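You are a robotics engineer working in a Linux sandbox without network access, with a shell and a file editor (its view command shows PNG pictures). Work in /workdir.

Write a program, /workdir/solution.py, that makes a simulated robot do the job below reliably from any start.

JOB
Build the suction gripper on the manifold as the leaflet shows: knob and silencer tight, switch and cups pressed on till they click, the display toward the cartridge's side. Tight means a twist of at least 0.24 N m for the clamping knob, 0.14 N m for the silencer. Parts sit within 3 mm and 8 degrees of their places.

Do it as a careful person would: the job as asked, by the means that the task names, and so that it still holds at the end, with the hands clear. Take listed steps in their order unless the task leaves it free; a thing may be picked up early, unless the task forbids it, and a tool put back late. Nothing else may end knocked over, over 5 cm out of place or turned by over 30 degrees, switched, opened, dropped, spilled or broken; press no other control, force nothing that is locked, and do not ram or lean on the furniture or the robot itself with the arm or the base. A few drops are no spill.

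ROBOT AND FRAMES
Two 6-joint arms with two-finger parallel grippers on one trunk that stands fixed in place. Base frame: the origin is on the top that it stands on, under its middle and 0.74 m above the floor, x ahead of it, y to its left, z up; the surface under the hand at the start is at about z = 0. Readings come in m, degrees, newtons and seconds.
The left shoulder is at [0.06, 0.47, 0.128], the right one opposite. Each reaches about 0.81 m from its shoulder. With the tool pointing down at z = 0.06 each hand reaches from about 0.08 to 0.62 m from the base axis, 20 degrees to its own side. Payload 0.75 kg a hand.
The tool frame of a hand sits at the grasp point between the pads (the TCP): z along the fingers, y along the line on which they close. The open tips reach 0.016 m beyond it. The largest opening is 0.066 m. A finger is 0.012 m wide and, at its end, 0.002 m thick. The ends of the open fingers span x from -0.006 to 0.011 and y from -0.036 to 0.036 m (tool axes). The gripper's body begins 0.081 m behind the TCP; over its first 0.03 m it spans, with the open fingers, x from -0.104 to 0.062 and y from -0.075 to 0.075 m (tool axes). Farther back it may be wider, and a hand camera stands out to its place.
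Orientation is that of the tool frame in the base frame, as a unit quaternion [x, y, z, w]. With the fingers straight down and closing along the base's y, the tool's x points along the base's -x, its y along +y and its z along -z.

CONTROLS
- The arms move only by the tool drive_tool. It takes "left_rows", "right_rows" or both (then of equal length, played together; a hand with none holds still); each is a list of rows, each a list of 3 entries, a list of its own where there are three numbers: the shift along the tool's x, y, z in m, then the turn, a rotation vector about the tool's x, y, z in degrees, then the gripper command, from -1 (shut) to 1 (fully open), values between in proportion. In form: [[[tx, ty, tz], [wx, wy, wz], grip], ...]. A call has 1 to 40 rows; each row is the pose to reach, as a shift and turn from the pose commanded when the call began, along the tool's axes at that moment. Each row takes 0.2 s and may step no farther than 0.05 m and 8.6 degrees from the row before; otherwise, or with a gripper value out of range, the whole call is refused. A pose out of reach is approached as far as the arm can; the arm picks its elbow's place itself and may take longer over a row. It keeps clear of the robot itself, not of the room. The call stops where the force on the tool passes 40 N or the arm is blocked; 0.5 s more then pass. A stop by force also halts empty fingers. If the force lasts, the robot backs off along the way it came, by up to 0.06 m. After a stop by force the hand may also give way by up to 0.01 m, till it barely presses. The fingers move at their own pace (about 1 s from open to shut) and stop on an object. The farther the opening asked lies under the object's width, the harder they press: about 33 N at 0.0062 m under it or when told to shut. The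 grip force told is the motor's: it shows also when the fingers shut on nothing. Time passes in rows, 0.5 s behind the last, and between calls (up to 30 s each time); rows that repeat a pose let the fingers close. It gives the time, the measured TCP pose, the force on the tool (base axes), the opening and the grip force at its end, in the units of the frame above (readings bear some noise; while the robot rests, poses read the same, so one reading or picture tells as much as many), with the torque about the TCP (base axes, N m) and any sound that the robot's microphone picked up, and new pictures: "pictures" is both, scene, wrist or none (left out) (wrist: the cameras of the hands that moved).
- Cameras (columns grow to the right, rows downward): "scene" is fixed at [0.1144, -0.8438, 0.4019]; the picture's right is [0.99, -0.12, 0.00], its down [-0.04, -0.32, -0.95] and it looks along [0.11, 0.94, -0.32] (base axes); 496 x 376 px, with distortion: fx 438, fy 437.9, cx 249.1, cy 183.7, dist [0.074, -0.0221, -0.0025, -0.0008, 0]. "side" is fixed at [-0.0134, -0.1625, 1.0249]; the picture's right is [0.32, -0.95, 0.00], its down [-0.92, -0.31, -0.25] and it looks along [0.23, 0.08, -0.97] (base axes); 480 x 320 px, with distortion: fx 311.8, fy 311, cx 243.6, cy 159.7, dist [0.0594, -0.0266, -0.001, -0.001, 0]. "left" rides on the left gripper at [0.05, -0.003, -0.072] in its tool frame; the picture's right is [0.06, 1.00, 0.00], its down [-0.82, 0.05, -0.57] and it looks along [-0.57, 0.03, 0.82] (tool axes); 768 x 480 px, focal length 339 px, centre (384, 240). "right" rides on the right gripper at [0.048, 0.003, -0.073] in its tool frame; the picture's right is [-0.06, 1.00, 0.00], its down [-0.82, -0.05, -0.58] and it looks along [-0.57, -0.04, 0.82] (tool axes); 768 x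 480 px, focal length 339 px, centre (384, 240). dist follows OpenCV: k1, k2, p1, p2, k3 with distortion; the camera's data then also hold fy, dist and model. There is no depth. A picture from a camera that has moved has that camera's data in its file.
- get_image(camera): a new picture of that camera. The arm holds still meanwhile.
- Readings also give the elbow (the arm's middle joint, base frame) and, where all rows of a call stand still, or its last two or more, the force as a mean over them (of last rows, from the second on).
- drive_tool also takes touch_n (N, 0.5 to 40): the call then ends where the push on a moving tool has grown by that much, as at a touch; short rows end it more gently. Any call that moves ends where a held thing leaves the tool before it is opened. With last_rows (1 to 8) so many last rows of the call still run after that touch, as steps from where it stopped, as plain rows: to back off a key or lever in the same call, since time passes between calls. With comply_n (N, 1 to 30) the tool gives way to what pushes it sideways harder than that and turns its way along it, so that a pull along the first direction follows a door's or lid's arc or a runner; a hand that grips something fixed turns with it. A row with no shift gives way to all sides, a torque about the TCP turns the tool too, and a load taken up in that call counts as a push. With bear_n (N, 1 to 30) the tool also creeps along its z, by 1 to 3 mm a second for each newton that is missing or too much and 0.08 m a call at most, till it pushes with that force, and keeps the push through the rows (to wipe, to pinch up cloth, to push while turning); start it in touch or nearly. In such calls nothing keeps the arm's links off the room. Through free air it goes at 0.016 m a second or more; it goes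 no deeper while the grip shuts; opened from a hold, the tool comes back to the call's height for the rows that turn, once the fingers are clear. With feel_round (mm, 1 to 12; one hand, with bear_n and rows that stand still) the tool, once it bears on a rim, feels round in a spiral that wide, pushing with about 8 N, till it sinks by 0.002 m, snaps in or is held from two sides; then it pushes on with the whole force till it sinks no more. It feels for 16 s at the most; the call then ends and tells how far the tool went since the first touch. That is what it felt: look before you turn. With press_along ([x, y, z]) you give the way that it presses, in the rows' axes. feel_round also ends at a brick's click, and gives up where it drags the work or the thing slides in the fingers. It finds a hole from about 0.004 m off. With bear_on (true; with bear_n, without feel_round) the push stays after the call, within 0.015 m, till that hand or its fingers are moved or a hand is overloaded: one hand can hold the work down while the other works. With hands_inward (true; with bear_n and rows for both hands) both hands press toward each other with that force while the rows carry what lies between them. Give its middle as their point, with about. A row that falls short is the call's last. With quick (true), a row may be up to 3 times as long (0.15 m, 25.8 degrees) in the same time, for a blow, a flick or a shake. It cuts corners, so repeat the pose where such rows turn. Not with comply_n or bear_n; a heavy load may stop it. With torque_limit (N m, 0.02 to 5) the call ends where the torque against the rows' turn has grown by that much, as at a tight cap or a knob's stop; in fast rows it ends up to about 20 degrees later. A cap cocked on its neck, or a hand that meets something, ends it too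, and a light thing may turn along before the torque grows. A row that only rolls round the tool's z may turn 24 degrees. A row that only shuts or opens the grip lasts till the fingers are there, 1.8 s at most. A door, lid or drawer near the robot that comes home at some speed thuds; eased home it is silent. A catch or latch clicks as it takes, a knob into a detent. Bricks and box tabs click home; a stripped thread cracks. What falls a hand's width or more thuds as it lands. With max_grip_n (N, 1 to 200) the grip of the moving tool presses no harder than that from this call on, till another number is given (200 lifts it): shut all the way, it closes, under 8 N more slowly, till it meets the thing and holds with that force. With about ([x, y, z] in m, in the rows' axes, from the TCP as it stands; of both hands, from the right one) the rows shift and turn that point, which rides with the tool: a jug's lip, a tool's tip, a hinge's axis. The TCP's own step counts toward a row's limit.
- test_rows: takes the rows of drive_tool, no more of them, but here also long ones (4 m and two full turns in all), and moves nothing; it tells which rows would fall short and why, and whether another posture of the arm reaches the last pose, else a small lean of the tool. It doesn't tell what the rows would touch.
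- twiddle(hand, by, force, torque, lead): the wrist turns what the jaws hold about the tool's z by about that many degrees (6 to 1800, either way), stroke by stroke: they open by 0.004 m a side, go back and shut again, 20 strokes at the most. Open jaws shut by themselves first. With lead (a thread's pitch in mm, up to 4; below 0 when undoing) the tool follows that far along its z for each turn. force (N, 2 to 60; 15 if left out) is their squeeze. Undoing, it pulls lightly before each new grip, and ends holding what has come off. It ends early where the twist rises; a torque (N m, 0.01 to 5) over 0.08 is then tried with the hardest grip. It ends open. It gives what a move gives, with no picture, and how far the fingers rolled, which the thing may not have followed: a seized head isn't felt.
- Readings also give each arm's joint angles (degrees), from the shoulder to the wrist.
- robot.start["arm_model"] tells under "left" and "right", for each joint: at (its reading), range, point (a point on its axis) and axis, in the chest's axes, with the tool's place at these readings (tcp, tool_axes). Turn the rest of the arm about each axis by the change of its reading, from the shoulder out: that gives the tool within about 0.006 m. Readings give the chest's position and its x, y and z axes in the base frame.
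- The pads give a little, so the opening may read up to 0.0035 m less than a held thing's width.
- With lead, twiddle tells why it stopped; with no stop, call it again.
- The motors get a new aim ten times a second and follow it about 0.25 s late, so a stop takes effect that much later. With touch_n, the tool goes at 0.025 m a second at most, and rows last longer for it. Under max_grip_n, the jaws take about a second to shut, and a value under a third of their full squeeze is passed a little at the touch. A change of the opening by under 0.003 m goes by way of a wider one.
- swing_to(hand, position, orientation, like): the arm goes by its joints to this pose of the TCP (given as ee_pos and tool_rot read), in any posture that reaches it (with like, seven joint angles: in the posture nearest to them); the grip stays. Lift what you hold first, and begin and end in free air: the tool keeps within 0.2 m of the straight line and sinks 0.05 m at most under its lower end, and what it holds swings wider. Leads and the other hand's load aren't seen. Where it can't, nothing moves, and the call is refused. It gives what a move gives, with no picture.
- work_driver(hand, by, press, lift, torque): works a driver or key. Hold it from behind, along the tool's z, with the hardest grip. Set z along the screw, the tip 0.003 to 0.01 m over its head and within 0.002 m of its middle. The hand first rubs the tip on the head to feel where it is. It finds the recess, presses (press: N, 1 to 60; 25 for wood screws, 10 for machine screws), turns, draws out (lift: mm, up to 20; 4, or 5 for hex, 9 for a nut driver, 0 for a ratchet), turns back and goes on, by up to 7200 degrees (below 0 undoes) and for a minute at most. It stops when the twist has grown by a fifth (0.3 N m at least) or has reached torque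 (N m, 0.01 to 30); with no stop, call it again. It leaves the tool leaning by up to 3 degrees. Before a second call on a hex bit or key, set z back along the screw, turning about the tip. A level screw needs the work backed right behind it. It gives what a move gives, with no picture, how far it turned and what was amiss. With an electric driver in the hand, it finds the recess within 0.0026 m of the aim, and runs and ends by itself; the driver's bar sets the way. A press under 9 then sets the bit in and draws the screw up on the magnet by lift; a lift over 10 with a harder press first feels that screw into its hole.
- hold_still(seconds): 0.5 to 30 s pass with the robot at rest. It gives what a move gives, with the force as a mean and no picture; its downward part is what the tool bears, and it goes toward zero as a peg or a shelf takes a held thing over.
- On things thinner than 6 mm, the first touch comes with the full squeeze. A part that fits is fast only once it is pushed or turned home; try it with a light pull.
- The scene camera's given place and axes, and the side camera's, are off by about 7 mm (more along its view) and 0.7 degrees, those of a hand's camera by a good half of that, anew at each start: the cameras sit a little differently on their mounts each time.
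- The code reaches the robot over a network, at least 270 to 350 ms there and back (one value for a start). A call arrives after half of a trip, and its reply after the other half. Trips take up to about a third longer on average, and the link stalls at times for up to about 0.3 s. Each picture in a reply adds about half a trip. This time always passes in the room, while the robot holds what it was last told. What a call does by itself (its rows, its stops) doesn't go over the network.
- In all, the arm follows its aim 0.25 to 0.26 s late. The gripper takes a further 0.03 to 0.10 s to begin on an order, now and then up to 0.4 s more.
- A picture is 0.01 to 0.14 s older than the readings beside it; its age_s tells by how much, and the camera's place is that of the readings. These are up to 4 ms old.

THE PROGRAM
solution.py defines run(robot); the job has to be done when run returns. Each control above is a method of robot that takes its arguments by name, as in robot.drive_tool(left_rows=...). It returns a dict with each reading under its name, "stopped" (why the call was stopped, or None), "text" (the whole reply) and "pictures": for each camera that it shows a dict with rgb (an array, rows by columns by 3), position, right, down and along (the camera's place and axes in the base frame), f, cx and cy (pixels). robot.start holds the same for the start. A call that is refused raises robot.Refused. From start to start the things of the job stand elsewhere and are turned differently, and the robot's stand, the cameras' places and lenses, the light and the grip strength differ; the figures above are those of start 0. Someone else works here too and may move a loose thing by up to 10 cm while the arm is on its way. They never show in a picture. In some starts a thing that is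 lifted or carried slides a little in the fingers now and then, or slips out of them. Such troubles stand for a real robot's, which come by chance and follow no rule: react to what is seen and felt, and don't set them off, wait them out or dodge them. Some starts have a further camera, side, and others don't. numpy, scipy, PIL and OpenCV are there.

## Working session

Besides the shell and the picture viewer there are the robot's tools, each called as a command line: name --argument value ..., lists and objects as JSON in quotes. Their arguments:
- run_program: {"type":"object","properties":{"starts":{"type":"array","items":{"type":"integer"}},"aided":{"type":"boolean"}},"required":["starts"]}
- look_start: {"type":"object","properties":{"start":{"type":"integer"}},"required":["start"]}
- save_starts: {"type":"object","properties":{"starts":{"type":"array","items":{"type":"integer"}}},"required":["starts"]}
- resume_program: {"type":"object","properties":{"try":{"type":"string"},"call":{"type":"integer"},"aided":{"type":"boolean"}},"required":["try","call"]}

Start 0 reads:
time: 0.0
left_ee_pos: [0.2843, 0.0473, 0.272]
left_tool_rot: [0.003, 1.0, 0.008, -0.003]
left_wrist_force: [0.1, -0.2, 0.6]
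left_wrist_torque: [0.02, 0.02, -0.02]
left_opening: 0.0659
left_finger_force: 0.2
left_joint angles: [62.1, 31.0, 0.0, 35.9, 0.0, 114.0, 61.7]
left_elbow: [0.1562, 0.2879, 0.354]
right_ee_pos: [0.4038, -0.3846, 0.2437]
right_tool_rot: [-0.001, 1.0, -0.002, -0.006]
right_wrist_force: [-0.6, -1.5, 0.4]
right_wrist_torque: [-0.03, 0.0, -0.03]
right_opening: 0.0659
right_finger_force: 0.1
right_joint angles: [14.1, -0.4, 0.0, 87.6, -0.2, 93.6, 13.9]
right_elbow: [0.116, -0.4561, 0.4279]
chest position: [0.0, 0.0001, 0.1279]
chest axes: [[1.0, 0.0, 0.0], [0.0, 1.0, 0.0], [0.0, 0.0, 1.0]]
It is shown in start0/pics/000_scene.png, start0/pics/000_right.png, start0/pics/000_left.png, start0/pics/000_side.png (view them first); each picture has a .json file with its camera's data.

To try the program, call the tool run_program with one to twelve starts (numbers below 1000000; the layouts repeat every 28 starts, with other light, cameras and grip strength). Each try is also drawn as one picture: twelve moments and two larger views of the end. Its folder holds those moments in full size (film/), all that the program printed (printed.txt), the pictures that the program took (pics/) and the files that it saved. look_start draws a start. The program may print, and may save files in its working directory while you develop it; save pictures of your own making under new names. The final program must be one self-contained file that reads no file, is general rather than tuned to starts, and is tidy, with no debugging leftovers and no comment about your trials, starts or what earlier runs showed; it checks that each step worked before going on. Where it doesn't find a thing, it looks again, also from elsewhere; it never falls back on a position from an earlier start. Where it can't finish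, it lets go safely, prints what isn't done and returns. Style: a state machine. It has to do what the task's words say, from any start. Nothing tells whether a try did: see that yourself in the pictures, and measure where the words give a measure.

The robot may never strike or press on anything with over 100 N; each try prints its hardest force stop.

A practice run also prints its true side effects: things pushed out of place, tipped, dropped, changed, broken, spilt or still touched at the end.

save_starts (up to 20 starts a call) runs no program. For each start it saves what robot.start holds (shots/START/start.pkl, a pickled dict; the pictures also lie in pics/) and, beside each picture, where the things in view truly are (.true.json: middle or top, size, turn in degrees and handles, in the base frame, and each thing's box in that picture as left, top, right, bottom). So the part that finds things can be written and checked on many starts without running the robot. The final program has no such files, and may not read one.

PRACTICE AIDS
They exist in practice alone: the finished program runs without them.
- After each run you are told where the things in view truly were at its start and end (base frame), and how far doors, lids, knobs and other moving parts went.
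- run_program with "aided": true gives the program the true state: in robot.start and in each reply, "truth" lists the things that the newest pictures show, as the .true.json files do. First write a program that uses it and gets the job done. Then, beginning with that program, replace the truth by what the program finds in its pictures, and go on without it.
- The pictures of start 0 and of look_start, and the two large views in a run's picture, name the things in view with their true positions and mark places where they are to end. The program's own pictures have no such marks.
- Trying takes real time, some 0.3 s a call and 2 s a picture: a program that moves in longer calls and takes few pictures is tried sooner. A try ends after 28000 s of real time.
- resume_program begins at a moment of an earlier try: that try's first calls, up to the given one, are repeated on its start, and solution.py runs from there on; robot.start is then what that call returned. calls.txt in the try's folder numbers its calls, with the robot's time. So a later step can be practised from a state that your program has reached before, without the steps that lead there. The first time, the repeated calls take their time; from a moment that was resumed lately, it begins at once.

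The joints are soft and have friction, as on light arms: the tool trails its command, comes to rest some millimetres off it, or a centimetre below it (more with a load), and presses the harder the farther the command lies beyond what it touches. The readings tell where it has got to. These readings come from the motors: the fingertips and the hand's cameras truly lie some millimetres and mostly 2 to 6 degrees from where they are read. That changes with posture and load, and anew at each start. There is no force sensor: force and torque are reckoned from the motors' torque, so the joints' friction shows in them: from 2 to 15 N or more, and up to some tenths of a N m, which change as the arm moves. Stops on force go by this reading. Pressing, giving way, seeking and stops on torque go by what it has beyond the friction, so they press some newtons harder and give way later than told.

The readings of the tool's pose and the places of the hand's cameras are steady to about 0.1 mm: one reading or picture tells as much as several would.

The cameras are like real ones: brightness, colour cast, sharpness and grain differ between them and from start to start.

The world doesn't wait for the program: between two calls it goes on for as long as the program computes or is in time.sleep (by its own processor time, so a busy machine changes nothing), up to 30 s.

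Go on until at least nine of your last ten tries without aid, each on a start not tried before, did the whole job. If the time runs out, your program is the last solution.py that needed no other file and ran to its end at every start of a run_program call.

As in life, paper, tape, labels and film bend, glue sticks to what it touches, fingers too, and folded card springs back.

```bash
cd /workdir; ls -laR . | head -60; nproc; free -g; python3 --version
```

```text
.:
total 16
drwxr-xr-x  4 agent agent 4096 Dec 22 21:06 .
drwxr-xr-x 22 root  root  4096 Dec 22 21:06 ..
drwxr-xr-x  2 agent agent 4096 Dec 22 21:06 pics
drwxr-xr-x  3 agent agent 4096 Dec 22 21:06 start0

./pics:
total 8
drwxr-xr-x 2 agent agent 4096 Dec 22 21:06 .
drwxr-xr-x 4 agent agent 4096 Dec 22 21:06 ..

./start0:
total 12
drwxr-xr-x 3 agent agent 4096 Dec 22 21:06 .
drwxr-xr-x 4 agent agent 4096 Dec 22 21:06 ..
drwxr-xr-x 2 agent agent 4096 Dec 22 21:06 pics

./start0/pics:
total 1680
drwxr-xr-x 2 agent agent   4096 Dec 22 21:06 .
drwxr-xr-x 3 agent agent   4096 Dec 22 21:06 ..
-rw-r--r-- 1 agent agent    197 Jan  1  1970 000_left.json
-rw-r--r-- 1 agent agent 569516 Jan  1  1970 000_left.png
-rw-r--r-- 1 agent agent    199 Jan  1  1970 000_right.json
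-rw-r--r-- 1 agent agent 527483 Jan  1  1970 000_right.png
-rw-r--r-- 1 agent agent    277 Jan  1  1970 000_scene.json
-rw-r--r-- 1 agent agent 322208 Jan  1  1970 000_scene.png
-rw-r--r-- 1 agent agent    276 Jan  1  1970 000_side.json
-rw-r--r-- 1 agent agent 266877 Jan  1  1970 000_side.png
2
               total        used        free      shared  buff/cache   available
Mem:               3           0           3           0           0           3
Swap:              0           0           0
Python 3.13.15
```

View /workdir/start0/pics/000_scene.png

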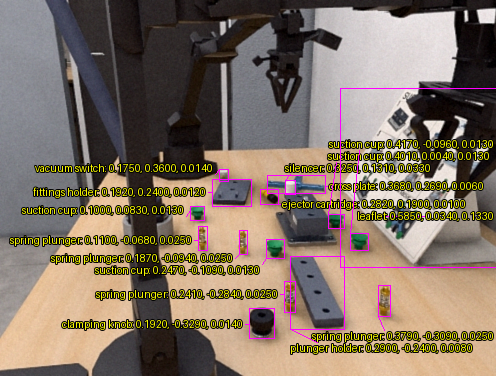

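View /workdir/start0/pics/000_right.png

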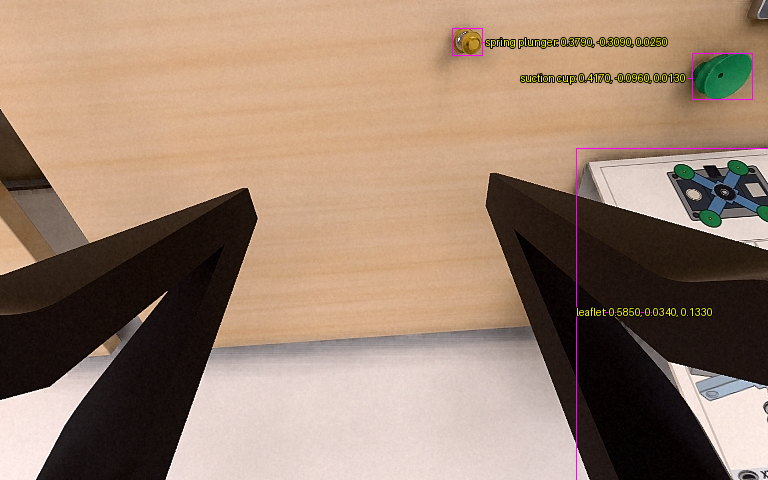

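View /workdir/start0/pics/000_left.png

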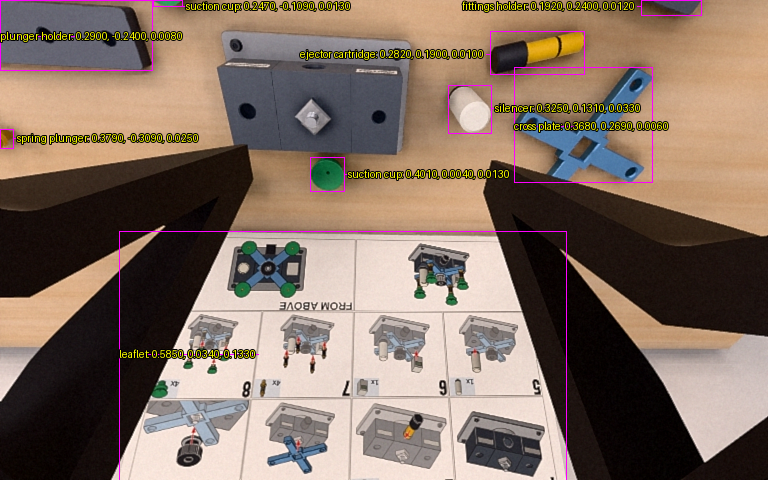

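View /workdir/start0/pics/000_side.png

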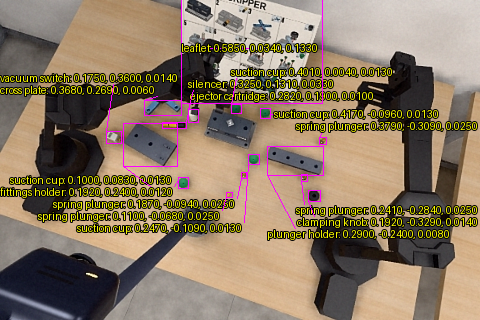

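save_starts --starts '[0,1,2,3,4,5,6,7,8,9,10,11,12,13]'

```text
shots/0: start.pkl, pics/000_scene.true.json, pics/000_right.true.json, pics/000_left.true.json, pics/000_side.true.json
shots/1: start.pkl, pics/000_scene.true.json, pics/000_right.true.json, pics/000_left.true.json, pics/000_side.true.json
shots/2: start.pkl, pics/000_scene.true.json, pics/000_right.true.json, pics/000_left.true.json, pics/000_side.true.json
shots/3: start.pkl, pics/000_scene.true.json, pics/000_right.true.json, pics/000_left.true.json, pics/000_side.true.json
shots/4: start.pkl, pics/000_scene.true.json, pics/000_right.true.json, pics/000_left.true.json, pics/000_side.true.json
shots/5: start.pkl, pics/000_scene.true.json, pics/000_right.true.json, pics/000_left.true.json, pics/000_side.true.json
shots/6: start.pkl, pics/000_scene.true.json, pics/000_right.true.json, pics/000_left.true.json, pics/000_side.true.json
shots/7: start.pkl, pics/000_scene.true.json, pics/000_right.true.json, pics/000_left.true.json, pics/000_side.true.json
shots/8: start.pkl, pics/000_scene.true.json, pics/000_right.true.json, pics/000_left.true.json, pics/000_side.true.json
shots/9: start.pkl, pics/000_scene.true.json, pics/000_right.true.json, pics/000_left.true.json, pics/000_side.true.json
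shots/10: start.pkl, pics/000_scene.true.json, pics/000_right.true.json, pics/000_left.true.json, pics/000_side.true.json
shots/11: start.pkl, pics/000_scene.true.json, pics/000_right.true.json, pics/000_left.true.json, pics/000_side.true.json
shots/12: start.pkl, pics/000_scene.true.json, pics/000_right.true.json, pics/000_left.true.json, pics/000_side.true.json
shots/13: start.pkl, pics/000_scene.true.json, pics/000_right.true.json, pics/000_left.true.json, pics/000_side.true.json
```

```bash
cd /workdir; cat start0/pics/*.json; pip list 2>/dev/null; which gcc g++ cc clang
```

```text
{"position": [0.2339, 0.0433, 0.344], "right": [-0.0526, 0.9985, 0.0156], "down": [0.8217, 0.0344, 0.5689], "along": [0.5675, 0.0427, -0.8223], "f": 339.4, "cx": 384.0, "cy": 240.0, "age_s": 0.024}{"position": [0.3572, -0.381, 0.3174], "right": [0.0596, 0.9982, -0.0071], "down": [0.8234, -0.0452, 0.5656], "along": [0.5643, -0.0395, -0.8247], "f": 339.4, "cx": 384.0, "cy": 240.0, "age_s": 0.02}{"position": [0.1144, -0.8438, 0.4019], "right": [0.9932, -0.1163, 0.0], "down": [-0.0375, -0.3202, -0.9466], "along": [0.1101, 0.9402, -0.3224], "f": 438.0, "cx": 249.1, "cy": 183.7, "fy": 437.9, "dist": [0.074, -0.0221, -0.0025, -0.0008, 0], "model": "radial", "age_s": 0.09}{"position": [-0.0134, -0.1625, 1.0249], "right": [0.3173, -0.9483, 0.0], "down": [-0.9192, -0.3075, -0.246], "along": [0.2333, 0.078, -0.9693], "f": 311.8, "cx": 243.6, "cy": 159.7, "fy": 311.0, "dist": [0.0594, -0.0266, -0.001, -0.001, 0], "model": "radial", "age_s": 0.089}which: no gcc in (/usr/local/sbin:/usr/local/bin:/usr/sbin:/usr/bin:/sbin:/bin)
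which: no g++ in (/usr/local/sbin:/usr/local/bin:/usr/sbin:/usr/bin:/sbin:/bin)
which: no cc in (/usr/local/sbin:/usr/local/bin:/usr/sbin:/usr/bin:/sbin:/bin)
which: no clang in (/usr/local/sbin:/usr/local/bin:/usr/sbin:/usr/bin:/sbin:/bin)
```

save_starts --starts '[14,15,16,17,18,19,20,21,22,23,24,25,26,27]'

```text
shots/14: start.pkl, pics/000_scene.true.json, pics/000_right.true.json, pics/000_left.true.json, pics/000_side.true.json
shots/15: start.pkl, pics/000_scene.true.json, pics/000_right.true.json, pics/000_left.true.json, pics/000_side.true.json
shots/16: start.pkl, pics/000_scene.true.json, pics/000_right.true.json, pics/000_left.true.json, pics/000_side.true.json
shots/17: start.pkl, pics/000_scene.true.json, pics/000_right.true.json, pics/000_left.true.json, pics/000_side.true.json
shots/18: start.pkl, pics/000_scene.true.json, pics/000_right.true.json, pics/000_left.true.json, pics/000_side.true.json
shots/19: start.pkl, pics/000_scene.true.json, pics/000_right.true.json, pics/000_left.true.json, pics/000_side.true.json
shots/20: start.pkl, pics/000_scene.true.json, pics/000_right.true.json, pics/000_left.true.json, pics/000_side.true.json
shots/21: start.pkl, pics/000_scene.true.json, pics/000_right.true.json, pics/000_left.true.json, pics/000_side.true.json
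shots/22: start.pkl, pics/000_scene.true.json, pics/000_right.true.json, pics/000_left.true.json, pics/000_side.true.json
shots/23: start.pkl, pics/000_scene.true.json, pics/000_right.true.json, pics/000_left.true.json, pics/000_side.true.json
shots/24: start.pkl, pics/000_scene.true.json, pics/000_right.true.json, pics/000_left.true.json, pics/000_side.true.json
shots/25: start.pkl, pics/000_scene.true.json, pics/000_right.true.json, pics/000_left.true.json, pics/000_side.true.json
shots/26: start.pkl, pics/000_scene.true.json, pics/000_right.true.json, pics/000_left.true.json, pics/000_side.true.json
shots/27: start.pkl, pics/000_scene.true.json, pics/000_right.true.json, pics/000_left.true.json, pics/000_side.true.json
```

```bash
cd /workdir; ls shots/0 shots/0/pics; cat shots/0/pics/000_side.true.json; echo; python3 -c "
import pickle, numpy, scipy, cv2, PIL
print(numpy.__version__, scipy.__version__, cv2.__version__, PIL.__version__)
s=pickle.load(open('shots/0/start.pkl','rb'))
for k,v in s.items():
    if k=='pictures':
        for c,p in v.items(): print(c,{a:(b.shape if hasattr(b,'shape') else b) for a,b in p.items()})
    else: print(k,':',v)
"; python3 -c "
import pkgutil; print(sorted(m.name for m in pkgutil.iter_modules() if 'site-packages' in str(m.module_finder)))"
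```

```text
shots/0:
pics
start.pkl

shots/0/pics:
000_left.json
000_left.png
000_left.true.json
000_right.json
000_right.png
000_right.true.json
000_scene.json
000_scene.png
000_scene.true.json
000_side.json
000_side.png
000_side.true.json
{"time_s": 0.0, "things": [{"name": "ejector cartridge", "centre": [0.282, 0.19, 0.01], "size": [0.022, 0.076, 0.022], "yaw": 74.0, "tilt": 88, "foot_top_z": [-0.003, 0.024], "box": [162, 122, 186, 128]}, {"name": "cross plate", "centre": [0.368, 0.269, 0.006], "size": [0.158, 0.158, 0.012], "yaw": -20.0, "tilt": 0, "foot_top_z": [0.0, 0.012], "box": [144, 100, 181, 115]}, {"name": "spring plunger", "centre": [0.187, -0.094, 0.025], "size": [0.017, 0.017, 0.049], "yaw": -108.0, "tilt": 0, "foot_top_z": [0.0, 0.049], "box": [241, 172, 246, 178]}, {"name": "spring plunger", "centre": [0.241, -0.284, 0.025], "size": [0.017, 0.017, 0.049], "yaw": 173.0, "tilt": 0, "foot_top_z": [0.0, 0.049], "box": [301, 174, 307, 181]}, {"name": "spring plunger", "centre": [0.379, -0.309, 0.025], "size": [0.017, 0.017, 0.049], "yaw": -121.0, "tilt": 0, "foot_top_z": [0.0, 0.049], "box": [319, 137, 326, 144]}, {"name": "spring plunger", "centre": [0.11, -0.068, 0.025], "size": [0.017, 0.017, 0.049], "yaw": 43.0, "tilt": 0, "foot_top_z": [0.0, 0.049], "box": [226, 192, 232, 197]}, {"name": "clamping knob", "centre": [0.192, -0.329, 0.014], "size": [0.036, 0.036, 0.028], "yaw": -107.0, "tilt": 0, "foot_top_z": [0.0, 0.028], "box": [308, 190, 320, 201]}, {"name": "silencer", "centre": [0.325, 0.131, 0.033], "size": [0.025, 0.025, 0.066], "yaw": 67.0, "tilt": 0, "foot_top_z": [0.0, 0.066], "box": [188, 109, 198, 122]}, {"name": "vacuum switch", "centre": [0.175, 0.36, 0.014], "size": [0.024, 0.028, 0.043], "yaw": -7.0, "tilt": 90, "foot_top_z": [0.0, 0.028],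 "box": [106, 131, 121, 143]}, {"name": "suction cup", "centre": [0.401, 0.004, 0.013], "size": [0.034, 0.034, 0.026], "yaw": -135.0, "tilt": 0, "foot_top_z": [0.0, 0.026], "box": [231, 104, 241, 113]}, {"name": "suction cup", "centre": [0.1, 0.083, 0.013], "size": [0.034, 0.034, 0.026], "yaw": 19.0, "tilt": 0, "foot_top_z": [0.0, 0.026], "box": [178, 177, 188, 188]}, {"name": "suction cup", "centre": [0.247, -0.109, 0.013], "size": [0.034, 0.034, 0.026], "yaw": -89.0, "tilt": 0, "foot_top_z": [0.0, 0.026], "box": [248, 154, 259, 164]}, {"name": "suction cup", "centre": [0.417, -0.096, 0.013], "size": [0.034, 0.034, 0.026], "yaw": -95.0, "tilt": 0, "foot_top_z": [0.0, 0.026], "box": [260, 108, 270, 118]}, {"name": "plunger holder", "centre": [0.29, -0.24, 0.008], "size": [0.184, 0.044, 0.016], "yaw": -90.0, "tilt": 0, "foot_top_z": [0.0, 0.016], "box": [267, 146, 323, 175]}, {"name": "fittings holder", "centre": [0.192, 0.24, 0.012], "size": [0.16, 0.084, 0.025], "yaw": -102.0, "tilt": 0, "foot_top_z": [0.0, 0.025], "box": [123, 123, 177, 166]}, {"name": "leaflet", "centre": [0.585, 0.034, 0.133], "size": [0.42, 0.193, 0.265], "yaw": -90.0, "tilt": 0, "foot_top_z": [0.0, 0.265], "box": [181, -3, 322, 103]}]}
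2.3.5 1.16.1 4.12.0 12.3.0
stopped : None
text : time: 0.0
left_ee_pos: [0.2843, 0.0473, 0.272]
left_tool_rot: [0.003, 1.0, 0.008, -0.003]
left_wrist_force: [0.1, -0.2, 0.6]
left_wrist_torque: [0.02, 0.02, -0.02]
left_opening: 0.0659
left_finger_force: 0.2
left_joint angles: [62.1, 31.0, 0.0, 35.9, 0.0, 114.0, 61.7]
left_elbow: [0.1562, 0.2879, 0.354]
right_ee_pos: [0.4038, -0.3846, 0.2437]
right_tool_rot: [-0.001, 1.0, -0.002, -0.006]
right_wrist_force: [-0.6, -1.5, 0.4]
right_wrist_torque: [-0.03, 0.0, -0.03]
right_opening: 0.0659
right_finger_force: 0.1
right_joint angles: [14.1, -0.4, 0.0, 87.6, -0.2, 93.6, 13.9]
right_elbow: [0.116, -0.4561, 0.4279]
chest position: [0.0, 0.0001, 0.1279]
chest axes: [[1.0, 0.0, 0.0], [0.0, 1.0, 0.0], [0.0, 0.0, 1.0]]
time : 0.0
left_ee_pos : [0.2843, 0.0473, 0.272]
left_tool_rot : [0.003, 1.0, 0.008, -0.003]
left_wrist_force : [0.1, -0.2, 0.6]
left_wrist_torque : [0.02, 0.02, -0.02]
left_opening : 0.0659
left_finger_force : 0.2
left_joint angles : [62.1, 31.0, 0.0, 35.9, 0.0, 114.0, 61.7]
left_elbow : [0.1562, 0.2879, 0.354]
right_ee_pos : [0.4038, -0.3846, 0.2437]
right_tool_rot : [-0.001, 1.0, -0.002, -0.006]
right_wrist_force : [-0.6, -1.5, 0.4]
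right_wrist_torque : [-0.03, 0.0, -0.03]
right_opening : 0.0659
right_finger_force : 0.1
right_joint angles : [14.1, -0.4, 0.0, 87.6, -0.2, 93.6, 13.9]
right_elbow : [0.116, -0.4561, 0.4279]
chest position : [0.0, 0.0001, 0.1279]
chest axes : [[1.0, 0.0, 0.0], [0.0, 1.0, 0.0], [0.0, 0.0, 1.0]]
scene {'position': (3,), 'right': (3,), 'down': (3,), 'along': (3,), 'f': 438.0, 'cx': 249.1, 'cy': 183.7, 'fy': 437.9, 'dist': (5,), 'model': 'radial', 'age_s': 0.09, 'rgb': (376, 496, 3)}
right {'position': (3,), 'right': (3,), 'down': (3,), 'along': (3,), 'f': 339.4, 'cx': 384.0, 'cy': 240.0, 'age_s': 0.02, 'rgb': (480, 768, 3)}
left {'position': (3,), 'right': (3,), 'down': (3,), 'along': (3,), 'f': 339.4, 'cx': 384.0, 'cy': 240.0, 'age_s': 0.024, 'rgb': (480, 768, 3)}
side {'position': (3,), 'right': (3,), 'down': (3,), 'along': (3,), 'f': 311.8, 'cx': 243.6, 'cy': 159.7, 'fy': 311.0, 'dist': (5,), 'model': 'radial', 'age_s': 0.089, 'rgb': (320, 480, 3)}
arm_model : {'left': {'at': [62.06, 31.03, 0.0, 35.93, -0.01, 114.05, 61.69], 'range': [[-175.0, 175.0], [-104.0, 70.0], [0.0, 0.0], [2.0, 178.0], [-175.0, 175.0], [-105.0, 126.0], [-175.0, 175.0]], 'point': [[0.06, 0.47, -0.048], [0.06, 0.47, 0.0], [0.06, 0.47, 0.0], [0.1564, 0.2883, 0.2264], [0.2426, 0.1257, 0.3047], [0.2857, 0.0444, 0.3438], [0.2849, 0.046, 0.2391]], 'axis': [[0.0, 0.0, -1.0], [0.8834, 0.4686, 0.0], [0.0, 0.0, 0.0], [0.8834, 0.4686, 0.0], [-0.4312, 0.813, -0.3914], [0.8834, 0.4686, 0.0001], [0.0082, -0.0156, 0.9998]], 'slides': [False, False, False, False, False, False, False], 'tcp': [0.2842, 0.0475, 0.1441], 'tool_axes': [[-1.0, 0.0056, 0.0075], [0.0057, 0.9999, 0.0156], [-0.0074, 0.0156, -0.9999]]}, 'right': {'at': [14.08, -0.42, 0.0, 87.58, -0.16, 93.59, 13.94], 'range': [[-175.0, 175.0], [-104.0, 70.0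], [0.0, 0.0], [2.0, 178.0], [-175.0, 175.0], [-105.0, 126.0], [-175.0, 175.0]], 'point': [[0.06, -0.47, -0.048], [0.06, -0.47, 0.0], [0.06, -0.47, 0.0], [0.1156, -0.456, 0.3005], [0.3094, -0.4075, 0.3104], [0.4063, -0.3832, 0.3153], [0.405, -0.3838, 0.2106]], 'axis': [[0.0, 0.0, 1.0], [-0.2432, 0.97, 0.0], [0.0, 0.0, 0.0], [-0.2432, 0.97, 0.0], [0.9688, 0.2429, 0.0495], [-0.2431, 0.97, -0.0028], [-0.0121, -0.0059, -0.9999]], 'slides': [False, False, False, False, False, False, False], 'tcp': [0.4039, -0.3844, 0.1156], 'tool_axes': [[-0.9999, -0.0014, 0.0113], [-0.0015, 1.0, -0.0059], [-0.0113, -0.0059, -0.9999]]}}
['OpenGL', 'PIL', 'absl', 'etils', 'fsspec', 'glfw', 'importlib_resources', 'mujoco', 'numpy', 'scipy', 'typing_extensions', 'zipp']
```

```bash
cd /workdir; mkdir -p dev v; cat > dev/common.py <<'E'
import pickle, json, glob, numpy as np, cv2
def start(i): return pickle.load(open(f'/workdir/shots/{i}/start.pkl','rb'))
def truth(i):
    out=[]
    for f in sorted(glob.glob(f'/workdir/shots/{i}/pics/*.true.json')):
        for t in json.load(open(f))['things']:
            if not any(o['name']==t['name'] and o.get('centre')==t.get('centre') for o in out): out.append(t)
    return out
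def save(name,rgb): cv2.imwrite('/workdir/v/'+name, np.ascontiguousarray(rgb[...,::-1]) if rgb.ndim==3 else rgb)
def grid(ims,cols):
    h=max(i.shape[0] for i in ims); w=max(i.shape[1] for i in ims)
    rows=(len(ims)+cols-1)//cols
    G=np.zeros((rows*h,cols*w,3),np.uint8)
    for k,i in enumerate(ims): G[k//cols*h:k//cols*h+i.shape[0],k%cols*w:k%cols*w+i.shape[1]]=i
    return G
E
cd dev; python3 -c "
from common import *
for i in range(28):
    s=start(i)
    print('---',i,list(s['pictures']),s['left_ee_pos'],s['right_ee_pos'],s['chest position'], s['pictures']['scene']['position'],s['pictures']['scene']['rgb'].shape,s['pictures']['left']['f'], s['pictures']['left']['rgb'].shape)
    if i<6:
      for t in sorted(truth(i),key=lambda t:t['name']): print('  ',t['name'],t['centre'],t['size'],t['yaw'],t['tilt'],t['foot_top_z'],[k for k in t if k not in 'name centre size yaw tilt foot_top_z box'.split()])
save('a.png',grid([start(i)['pictures']['side']['rgb'] for i in range(12)],3))
save('b.png',grid([start(i)['pictures']['scene']['rgb'] for i in range(12)],3))
"
```

```text
--- 0 ['scene', 'right', 'left', 'side'] [0.2843, 0.0473, 0.272] [0.4038, -0.3846, 0.2437] [0.0, 0.0001, 0.1279] [ 0.1144 -0.8438  0.4019] (376, 496, 3) 339.4 (480, 768, 3)
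   clamping knob [0.192, -0.329, 0.014] [0.036, 0.036, 0.028] -107.0 0 [0.0, 0.028] []
   cross plate [0.368, 0.269, 0.006] [0.158, 0.158, 0.012] -20.0 0 [0.0, 0.012] []
   ejector cartridge [0.282, 0.19, 0.01] [0.022, 0.076, 0.022] 74.0 88 [-0.003, 0.024] []
   fittings holder [0.192, 0.24, 0.012] [0.16, 0.084, 0.025] -102.0 0 [0.0, 0.025] []
   leaflet [0.585, 0.034, 0.133] [0.42, 0.193, 0.265] -90.0 0 [0.0, 0.265] []
   plunger holder [0.29, -0.24, 0.008] [0.184, 0.044, 0.016] -90.0 0 [0.0, 0.016] []
   silencer [0.325, 0.131, 0.033] [0.025, 0.025, 0.066] 67.0 0 [0.0, 0.066] []
   spring plunger [0.187, -0.094, 0.025] [0.017, 0.017, 0.049] -108.0 0 [0.0, 0.049] []
   spring plunger [0.241, -0.284, 0.025] [0.017, 0.017, 0.049] 173.0 0 [0.0, 0.049] []
   spring plunger [0.379, -0.309, 0.025] [0.017, 0.017, 0.049] -121.0 0 [0.0, 0.049] []
   spring plunger [0.11, -0.068, 0.025] [0.017, 0.017, 0.049] 43.0 0 [0.0, 0.049] []
   suction cup [0.401, 0.004, 0.013] [0.034, 0.034, 0.026] -135.0 0 [0.0, 0.026] []
   suction cup [0.1, 0.083, 0.013] [0.034, 0.034, 0.026] 19.0 0 [0.0, 0.026] []
   suction cup [0.247, -0.109, 0.013] [0.034, 0.034, 0.026] -89.0 0 [0.0, 0.026] []
   suction cup [0.417, -0.096, 0.013] [0.034, 0.034, 0.026] -95.0 0 [0.0, 0.026] []
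   vacuum switch [0.175, 0.36, 0.014] [0.024, 0.028, 0.043] -7.0 90 [0.0, 0.028] []
--- 1 ['scene', 'right', 'left', 'side'] [0.2683, 0.1059, 0.2822] [0.3223, -0.1425, 0.2426] [0.0001, 0.0001, 0.1281] [ 0.1173 -0.7814  0.4827] (376, 496, 3) 339.4 (480, 768, 3)
   clamping knob [0.161, -0.13, 0.014] [0.036, 0.036, 0.028] -98.0 0 [0.0, 0.028] []
   cross plate [0.4, 0.314, 0.006] [0.158, 0.158, 0.012] 94.0 0 [0.0, 0.012] []
   ejector cartridge [0.122, 0.206, 0.01] [0.022, 0.076, 0.022] 25.0 12 [-0.005, 0.025] []
   fittings holder [0.24, 0.285, 0.012] [0.16, 0.084, 0.025] -90.0 0 [0.0, 0.025] []
   leaflet [0.616, 0.05, 0.133] [0.42, 0.193, 0.265] -89.0 0 [0.0, 0.265] []
   plunger holder [0.34, -0.19, 0.008] [0.184, 0.044, 0.016] -90.0 0 [0.0, 0.016] []
   silencer [0.483, 0.057, 0.033] [0.025, 0.025, 0.066] 71.0 0 [0.0, 0.066] []
   spring plunger [0.254, -0.039, 0.025] [0.017, 0.017, 0.049] -171.0 0 [0.0, 0.049] []
   spring plunger [0.467, 0.181, 0.025] [0.017, 0.017, 0.049] 133.0 0 [0.0, 0.049] []
   spring plunger [0.455, 0.009, 0.025] [0.017, 0.017, 0.049] 122.0 0 [0.0, 0.049] []
   spring plunger [0.412, -0.037, 0.025] [0.017, 0.017, 0.049] -85.0 0 [0.0, 0.049] []
   suction cup [0.193, -0.301, 0.013] [0.034, 0.034, 0.026] 148.0 0 [0.0, 0.026] []
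   suction cup [0.392, 0.139, 0.013] [0.034, 0.034, 0.026] 148.0 3 [-0.001, 0.028] []
   suction cup [0.138, 0.074, 0.013] [0.034, 0.034, 0.026] 74.0 0 [0.0, 0.026] []
   suction cup [0.462, -0.128, 0.013] [0.034, 0.034, 0.026] -5.0 0 [0.0, 0.026] []
   vacuum switch [0.303, 0.07, 0.012] [0.024, 0.028, 0.043] 21.0 90 [0.0, 0.024] []
--- 2 ['scene', 'right', 'left', 'side'] [0.3062, 0.4015, 0.3428] [0.3951, -0.4695, 0.2035] [0.0, -0.0001, 0.1281] [0.0422 0.9342 0.4594] (376, 496, 3) 339.4 (480, 768, 3)
   clamping knob [0.089, 0.101, 0.014] [0.036, 0.036, 0.028] -176.0 0 [0.0, 0.028] []
   cross plate [0.46, 0.344, 0.006] [0.158, 0.158, 0.012] 78.0 0 [0.0, 0.012] []
   ejector cartridge [0.246, 0.332, 0.017] [0.022, 0.076, 0.022] 81.0 13 [-0.002, 0.036] []
   fittings holder [0.177, 0.325, 0.012] [0.16, 0.084, 0.025] -77.0 0 [0.0, 0.025] []
   plunger holder [0.29, -0.14, 0.008] [0.184, 0.044, 0.016] -90.0 0 [0.0, 0.016] []
   silencer [0.282, 0.485, 0.033] [0.025, 0.025, 0.066] -41.0 0 [0.0, 0.066] []
   spring plunger [0.251, 0.086, 0.025] [0.017, 0.017, 0.049] 67.0 0 [0.0, 0.049] []
   spring plunger [0.144, 0.202, 0.025] [0.017, 0.017, 0.049] -128.0 0 [0.0, 0.049] []
   spring plunger [0.107, -0.303, 0.025] [0.017, 0.017, 0.049] -46.0 0 [0.0, 0.049] []
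   spring plunger [0.424, -0.119, 0.025] [0.017, 0.017, 0.049] -152.0 0 [0.0, 0.049] []
   suction cup [0.422, 0.21, 0.013] [0.034, 0.034, 0.026] -17.0 0 [0.0, 0.026] []
   suction cup [0.245, -0.286, 0.013] [0.034, 0.034, 0.026] -131.0 0 [0.0, 0.026] []
   suction cup [0.193, 0.044, 0.013] [0.034, 0.034, 0.026] 49.0 0 [0.0, 0.026] []
   suction cup [0.221, -0.161, 0.013] [0.034, 0.034, 0.026] -59.0 0 [0.0, 0.026] []
   vacuum switch [0.114, 0.026, 0.022] [0.024, 0.028, 0.043] -95.0 0 [0.0, 0.043] []
--- 3 ['scene', 'right', 'left', 'side'] [0.3465, 0.0622, 0.2412] [0.3517, -0.2241, 0.2431] [-0.0, -0.0002, 0.128] [0.1264 0.8185 0.3824] (376, 496, 3) 339.4 (480, 768, 3)
   clamping knob [0.134, -0.051, 0.014] [0.036, 0.036, 0.028] -114.0 0 [0.0, 0.028] []
   cross plate [0.454, 0.175, 0.006] [0.158, 0.158, 0.012] 175.0 0 [0.0, 0.012] []
   ejector cartridge [0.237, 0.282, 0.01] [0.022, 0.076, 0.022] 13.0 79 [-0.005, 0.025] []
   fittings holder [0.297, 0.212, 0.012] [0.16, 0.084, 0.025] -93.0 0 [0.0, 0.025] []
   leaflet [0.698, -0.023, 0.133] [0.42, 0.193, 0.265] -89.0 0 [0.0, 0.265] []
   plunger holder [0.39, -0.24, 0.008] [0.184, 0.044, 0.016] -90.0 0 [0.0, 0.016] []
   silencer [0.416, 0.336, 0.033] [0.025, 0.025, 0.066] 120.0 0 [0.0, 0.066] []
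   spring plunger [0.296, -0.139, 0.025] [0.017, 0.017, 0.049] -16.0 0 [0.0, 0.049] []
   spring plunger [0.522, 0.028, 0.025] [0.017, 0.017, 0.049] -15.0 0 [0.0, 0.049] []
   spring plunger [0.492, -0.045, 0.025] [0.017, 0.017, 0.049] -35.0 0 [0.0, 0.049] []
   spring plunger [0.478, -0.221, 0.025] [0.017, 0.017, 0.049] 151.0 0 [0.0, 0.049] []
   suction cup [0.17, -0.318, 0.013] [0.034, 0.034, 0.026] -115.0 0 [0.0, 0.026] []
   suction cup [0.365, 0.013, 0.013] [0.034, 0.034, 0.026] 22.0 0 [0.0, 0.026] []
   suction cup [0.463, -0.117, 0.013] [0.034, 0.034, 0.026] 23.0 0 [0.0, 0.026] []
   suction cup [0.31, -0.397, 0.013] [0.034, 0.034, 0.026] -73.0 0 [0.0, 0.026] []
   vacuum switch [0.221, 0.125, 0.022] [0.024, 0.028, 0.043] -171.0 0 [0.0, 0.043] []
--- 4 ['scene', 'right', 'left', 'side'] [0.3262, 0.1342, 0.2424] [0.3262, -0.1343, 0.2426] [-0.0002, 0.0001, 0.128] [-0.0596 -0.7944  0.5293] (376, 496, 3) 339.4 (480, 768, 3)
   clamping knob [0.021, -0.219, 0.014] [0.036, 0.036, 0.028] 19.0 0 [0.0, 0.028] []
   cross plate [0.301, 0.326, 0.006] [0.158, 0.158, 0.012] -87.0 0 [0.0, 0.012] []
   ejector cartridge [0.28, 0.152, 0.01] [0.022, 0.076, 0.022] 102.0 12 [-0.005, 0.025] []
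   fittings holder [0.14, 0.285, 0.012] [0.16, 0.084, 0.025] -90.0 0 [0.0, 0.025] []
   leaflet [0.556, 0.07, 0.133] [0.42, 0.193, 0.265] -87.0 0 [0.0, 0.265] []
   plunger holder [0.24, -0.19, 0.008] [0.184, 0.044, 0.016] -90.0 0 [0.0, 0.016] []
   silencer [0.047, 0.143, 0.033] [0.025, 0.025, 0.066] 18.0 0 [0.0, 0.066] []
   spring plunger [0.163, -0.084, 0.025] [0.017, 0.017, 0.049] 118.0 0 [0.0, 0.049] []
   spring plunger [0.105, 0.086, 0.025] [0.017, 0.017, 0.049] 12.0 0 [0.0, 0.049] []
   spring plunger [0.053, -0.148, 0.025] [0.017, 0.017, 0.049] 55.0 0 [0.0, 0.049] []
   spring plunger [0.313, -0.348, 0.025] [0.017, 0.017, 0.049] 112.0 0 [0.0, 0.049] []
   suction cup [0.2, 0.14, 0.013] [0.034, 0.034, 0.026] 132.0 0 [0.0, 0.026] []
   suction cup [0.106, 0.144, 0.013] [0.034, 0.034, 0.026] 162.0 0 [0.0, 0.026] []
   suction cup [0.213, 0.021, 0.013] [0.034, 0.034, 0.026] 83.0 0 [0.0, 0.026] []
   suction cup [0.372, -0.154, 0.013] [0.034, 0.034, 0.026] -93.0 0 [0.0, 0.026] []
   vacuum switch [0.007, 0.283, 0.022] [0.024, 0.028, 0.043] 94.0 0 [0.0, 0.043] []
--- 5 ['scene', 'right', 'left', 'side'] [0.3458, 0.0694, 0.2418] [0.3043, -0.179, 0.2831] [0.0001, 0.0, 0.1281] [ 0.7123 -0.7695  0.4635] (376, 496, 3) 339.4 (480, 768, 3)
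   clamping knob [0.254, 0.037, 0.014] [0.036, 0.036, 0.028] -8.0 0 [0.0, 0.028] []
   cross plate [0.435, 0.274, 0.006] [0.158, 0.158, 0.012] 100.0 0 [0.0, 0.012] []
   ejector cartridge [0.338, 0.304, 0.01] [0.022, 0.076, 0.022] 152.0 176 [-0.003, 0.024] []
   fittings holder [0.253, 0.246, 0.012] [0.16, 0.084, 0.025] -101.0 0 [0.0, 0.025] []
   leaflet [0.696, 0.068, 0.133] [0.42, 0.193, 0.265] -87.0 0 [0.0, 0.265] []
   plunger holder [0.39, -0.24, 0.008] [0.184, 0.044, 0.016] -90.0 0 [0.0, 0.016] []
   silencer [0.258, -0.022, 0.033] [0.025, 0.025, 0.066] 38.0 0 [0.0, 0.066] []
   spring plunger [0.094, -0.225, 0.025] [0.017, 0.017, 0.049] -163.0 0 [0.0, 0.049] []
   spring plunger [0.362, -0.007, 0.025] [0.017, 0.017, 0.049] -27.0 0 [0.0, 0.049] []
   spring plunger [0.472, -0.398, 0.025] [0.017, 0.017, 0.049] 78.0 0 [0.0, 0.049] []
   spring plunger [0.327, -0.171, 0.025] [0.017, 0.017, 0.049] 93.0 0 [0.0, 0.049] []
   suction cup [0.496, -0.295, 0.013] [0.034, 0.034, 0.026] -158.0 0 [0.0, 0.026] []
   suction cup [0.148, -0.011, 0.013] [0.034, 0.034, 0.026] 171.0 0 [0.0, 0.026] []
   suction cup [0.118, -0.287, 0.013] [0.034, 0.034, 0.026] -29.0 0 [0.0, 0.026] []
   suction cup [0.22, -0.263, 0.013] [0.034, 0.034, 0.026] 76.0 0 [0.0, 0.026] []
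   vacuum switch [0.194, 0.126, 0.012] [0.024, 0.028, 0.043] 81.0 90 [0.0, 0.024] []
--- 6 ['scene', 'right', 'left', 'side'] [0.3371, 0.1039, 0.2415] [0.2729, -0.0938, 0.289] [-0.0001, -0.0, 0.1278] [0.158  0.9283 0.3566] (376, 496, 3) 339.4 (480, 768, 3)
--- 7 ['scene', 'right', 'left', 'side'] [0.3466, 0.066, 0.2413] [0.3008, -0.1854, 0.297] [0.0003, -0.0001, 0.128] [ 0.1079 -0.7619  0.5318] (376, 496, 3) 339.4 (480, 768, 3)
--- 8 ['scene', 'right', 'left', 'side'] [0.345, 0.0713, 0.2412] [0.331, -0.2547, 0.2435] [0.0001, 0.0001, 0.1281] [-0.3343  0.6926  0.4595] (376, 496, 3) 339.4 (480, 768, 3)
--- 9 ['scene', 'right', 'left', 'side'] [0.307, 0.1746, 0.2431] [0.3326, -0.1168, 0.2416] [0.0001, -0.0, 0.1279] [-0.3804 -0.5547  0.4005] (376, 496, 3) 339.4 (480, 768, 3)
--- 10 ['scene', 'right', 'left', 'side'] [0.3474, 0.0621, 0.2417] [0.3399, -0.2428, 0.2432] [0.0001, 0.0001, 0.1282] [-0.4282  0.5501  0.3815] (376, 496, 3) 339.4 (480, 768, 3)
--- 11 ['scene', 'right', 'left', 'side'] [0.336, 0.1061, 0.2418] [0.3182, -0.1528, 0.2426] [-0.0, -0.0002, 0.1281] [0.1192 0.8595 0.3965] (376, 496, 3) 339.4 (480, 768, 3)
--- 12 ['scene', 'right', 'left', 'side'] [0.3343, 0.1117, 0.2417] [0.3013, -0.1829, 0.2434] [-0.0, -0.0, 0.128] [ 0.0775 -0.8968  0.4314] (376, 496, 3) 339.4 (480, 768, 3)
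--- 13 ['scene', 'right', 'left', 'side'] [0.2844, 0.046, 0.2819] [0.3371, -0.2459, 0.2433] [0.0002, -0.0001, 0.1281] [0.2714 0.74   0.4292] (376, 496, 3) 339.4 (480, 768, 3)
--- 14 ['scene', 'right', 'left', 'side'] [0.3494, 0.2285, 0.2426] [0.3448, -0.0767, 0.2413] [0.0001, -0.0002, 0.1279] [-0.3484  1.4657  0.7536] (376, 496, 3) 339.4 (480, 768, 3)
--- 15 ['scene', 'right', 'left', 'side'] [0.3318, 0.1193, 0.2426] [0.3261, -0.1343, 0.2425] [0.0001, 0.0001, 0.1279] [-0.5431 -0.7966  0.5968] (376, 496, 3) 339.4 (480, 768, 3)
--- 16 ['scene', 'right', 'left', 'side'] [0.2877, 0.0277, 0.2644] [0.2962, -0.2952, 0.345] [-0.0, -0.0, 0.1281] [ 0.0508 -0.9532  0.4855] (376, 496, 3) 339.4 (480, 768, 3)
--- 17 ['scene', 'right', 'left', 'side'] [0.3472, 0.0622, 0.2408] [0.3055, -0.1766, 0.243] [-0.0002, 0.0001, 0.128] [ 0.5436 -0.8527  0.4216] (376, 496, 3) 339.4 (480, 768, 3)
--- 18 ['scene', 'right', 'left', 'side'] [0.315, 0.2756, 0.3345] [0.2885, -0.0162, 0.2408] [0.0, -0.0001, 0.1279] [0.1679 0.9249 0.454 ] (376, 496, 3) 339.4 (480, 768, 3)
--- 19 ['scene', 'right', 'left', 'side'] [0.3374, 0.1018, 0.2417] [0.3238, -0.1408, 0.2424] [-0.0002, -0.0, 0.1281] [-0.0173  0.8558  0.5097] (376, 496, 3) 339.4 (480, 768, 3)
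--- 20 ['scene', 'right', 'left', 'side'] [0.347, 0.0625, 0.2414] [0.3322, -0.252, 0.2431] [0.0001, 0.0001, 0.128] [-0.0836 -0.8542  0.3935] (376, 496, 3) 339.4 (480, 768, 3)
--- 21 ['scene', 'right', 'left', 'side'] [0.3155, 0.1592, 0.2742] [0.3343, -0.1138, 0.2662] [0.0, 0.0001, 0.1281] [ 0.1517 -1.1471  0.414 ] (376, 496, 3) 339.4 (480, 768, 3)
--- 22 ['scene', 'right', 'left', 'side'] [0.3304, 0.1239, 0.2423] [0.3959, -0.4707, 0.2372] [0.0, 0.0, 0.1281] [ 0.1307 -0.9116  0.493 ] (376, 496, 3) 339.4 (480, 768, 3)
--- 23 ['scene', 'right', 'left', 'side'] [0.336, 0.1063, 0.2421] [0.3402, -0.242, 0.2432] [0.0001, 0.0001, 0.1282] [-0.3151 -0.6238  0.3623] (376, 496, 3) 339.4 (480, 768, 3)
--- 24 ['scene', 'right', 'left', 'side'] [0.3058, 0.176, 0.2426] [0.3335, -0.1154, 0.2419] [-0.0, 0.0, 0.1279] [-0.3926 -0.5279  0.3988] (376, 496, 3) 339.4 (480, 768, 3)
--- 25 ['scene', 'right', 'left', 'side'] [0.2709, 0.0999, 0.2828] [0.3966, -0.4696, 0.2804] [0.0001, 0.0001, 0.1281] [-0.3289  0.5883  0.5291] (376, 496, 3) 339.4 (480, 768, 3)
--- 26 ['scene', 'right', 'left', 'side'] [0.3051, 0.1791, 0.2889] [0.3455, -0.0731, 0.2416] [0.0001, -0.0, 0.128] [-0.2879 -0.5156  0.4806] (376, 496, 3) 339.4 (480, 768, 3)
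--- 27 ['scene', 'right', 'left', 'side'] [0.3103, 0.1691, 0.2745] [0.3231, -0.1425, 0.2425] [0.0, -0.0001, 0.1279] [ 0.5796 -0.8202  0.3311] (376, 496, 3) 339.4 (480, 768, 3)
```

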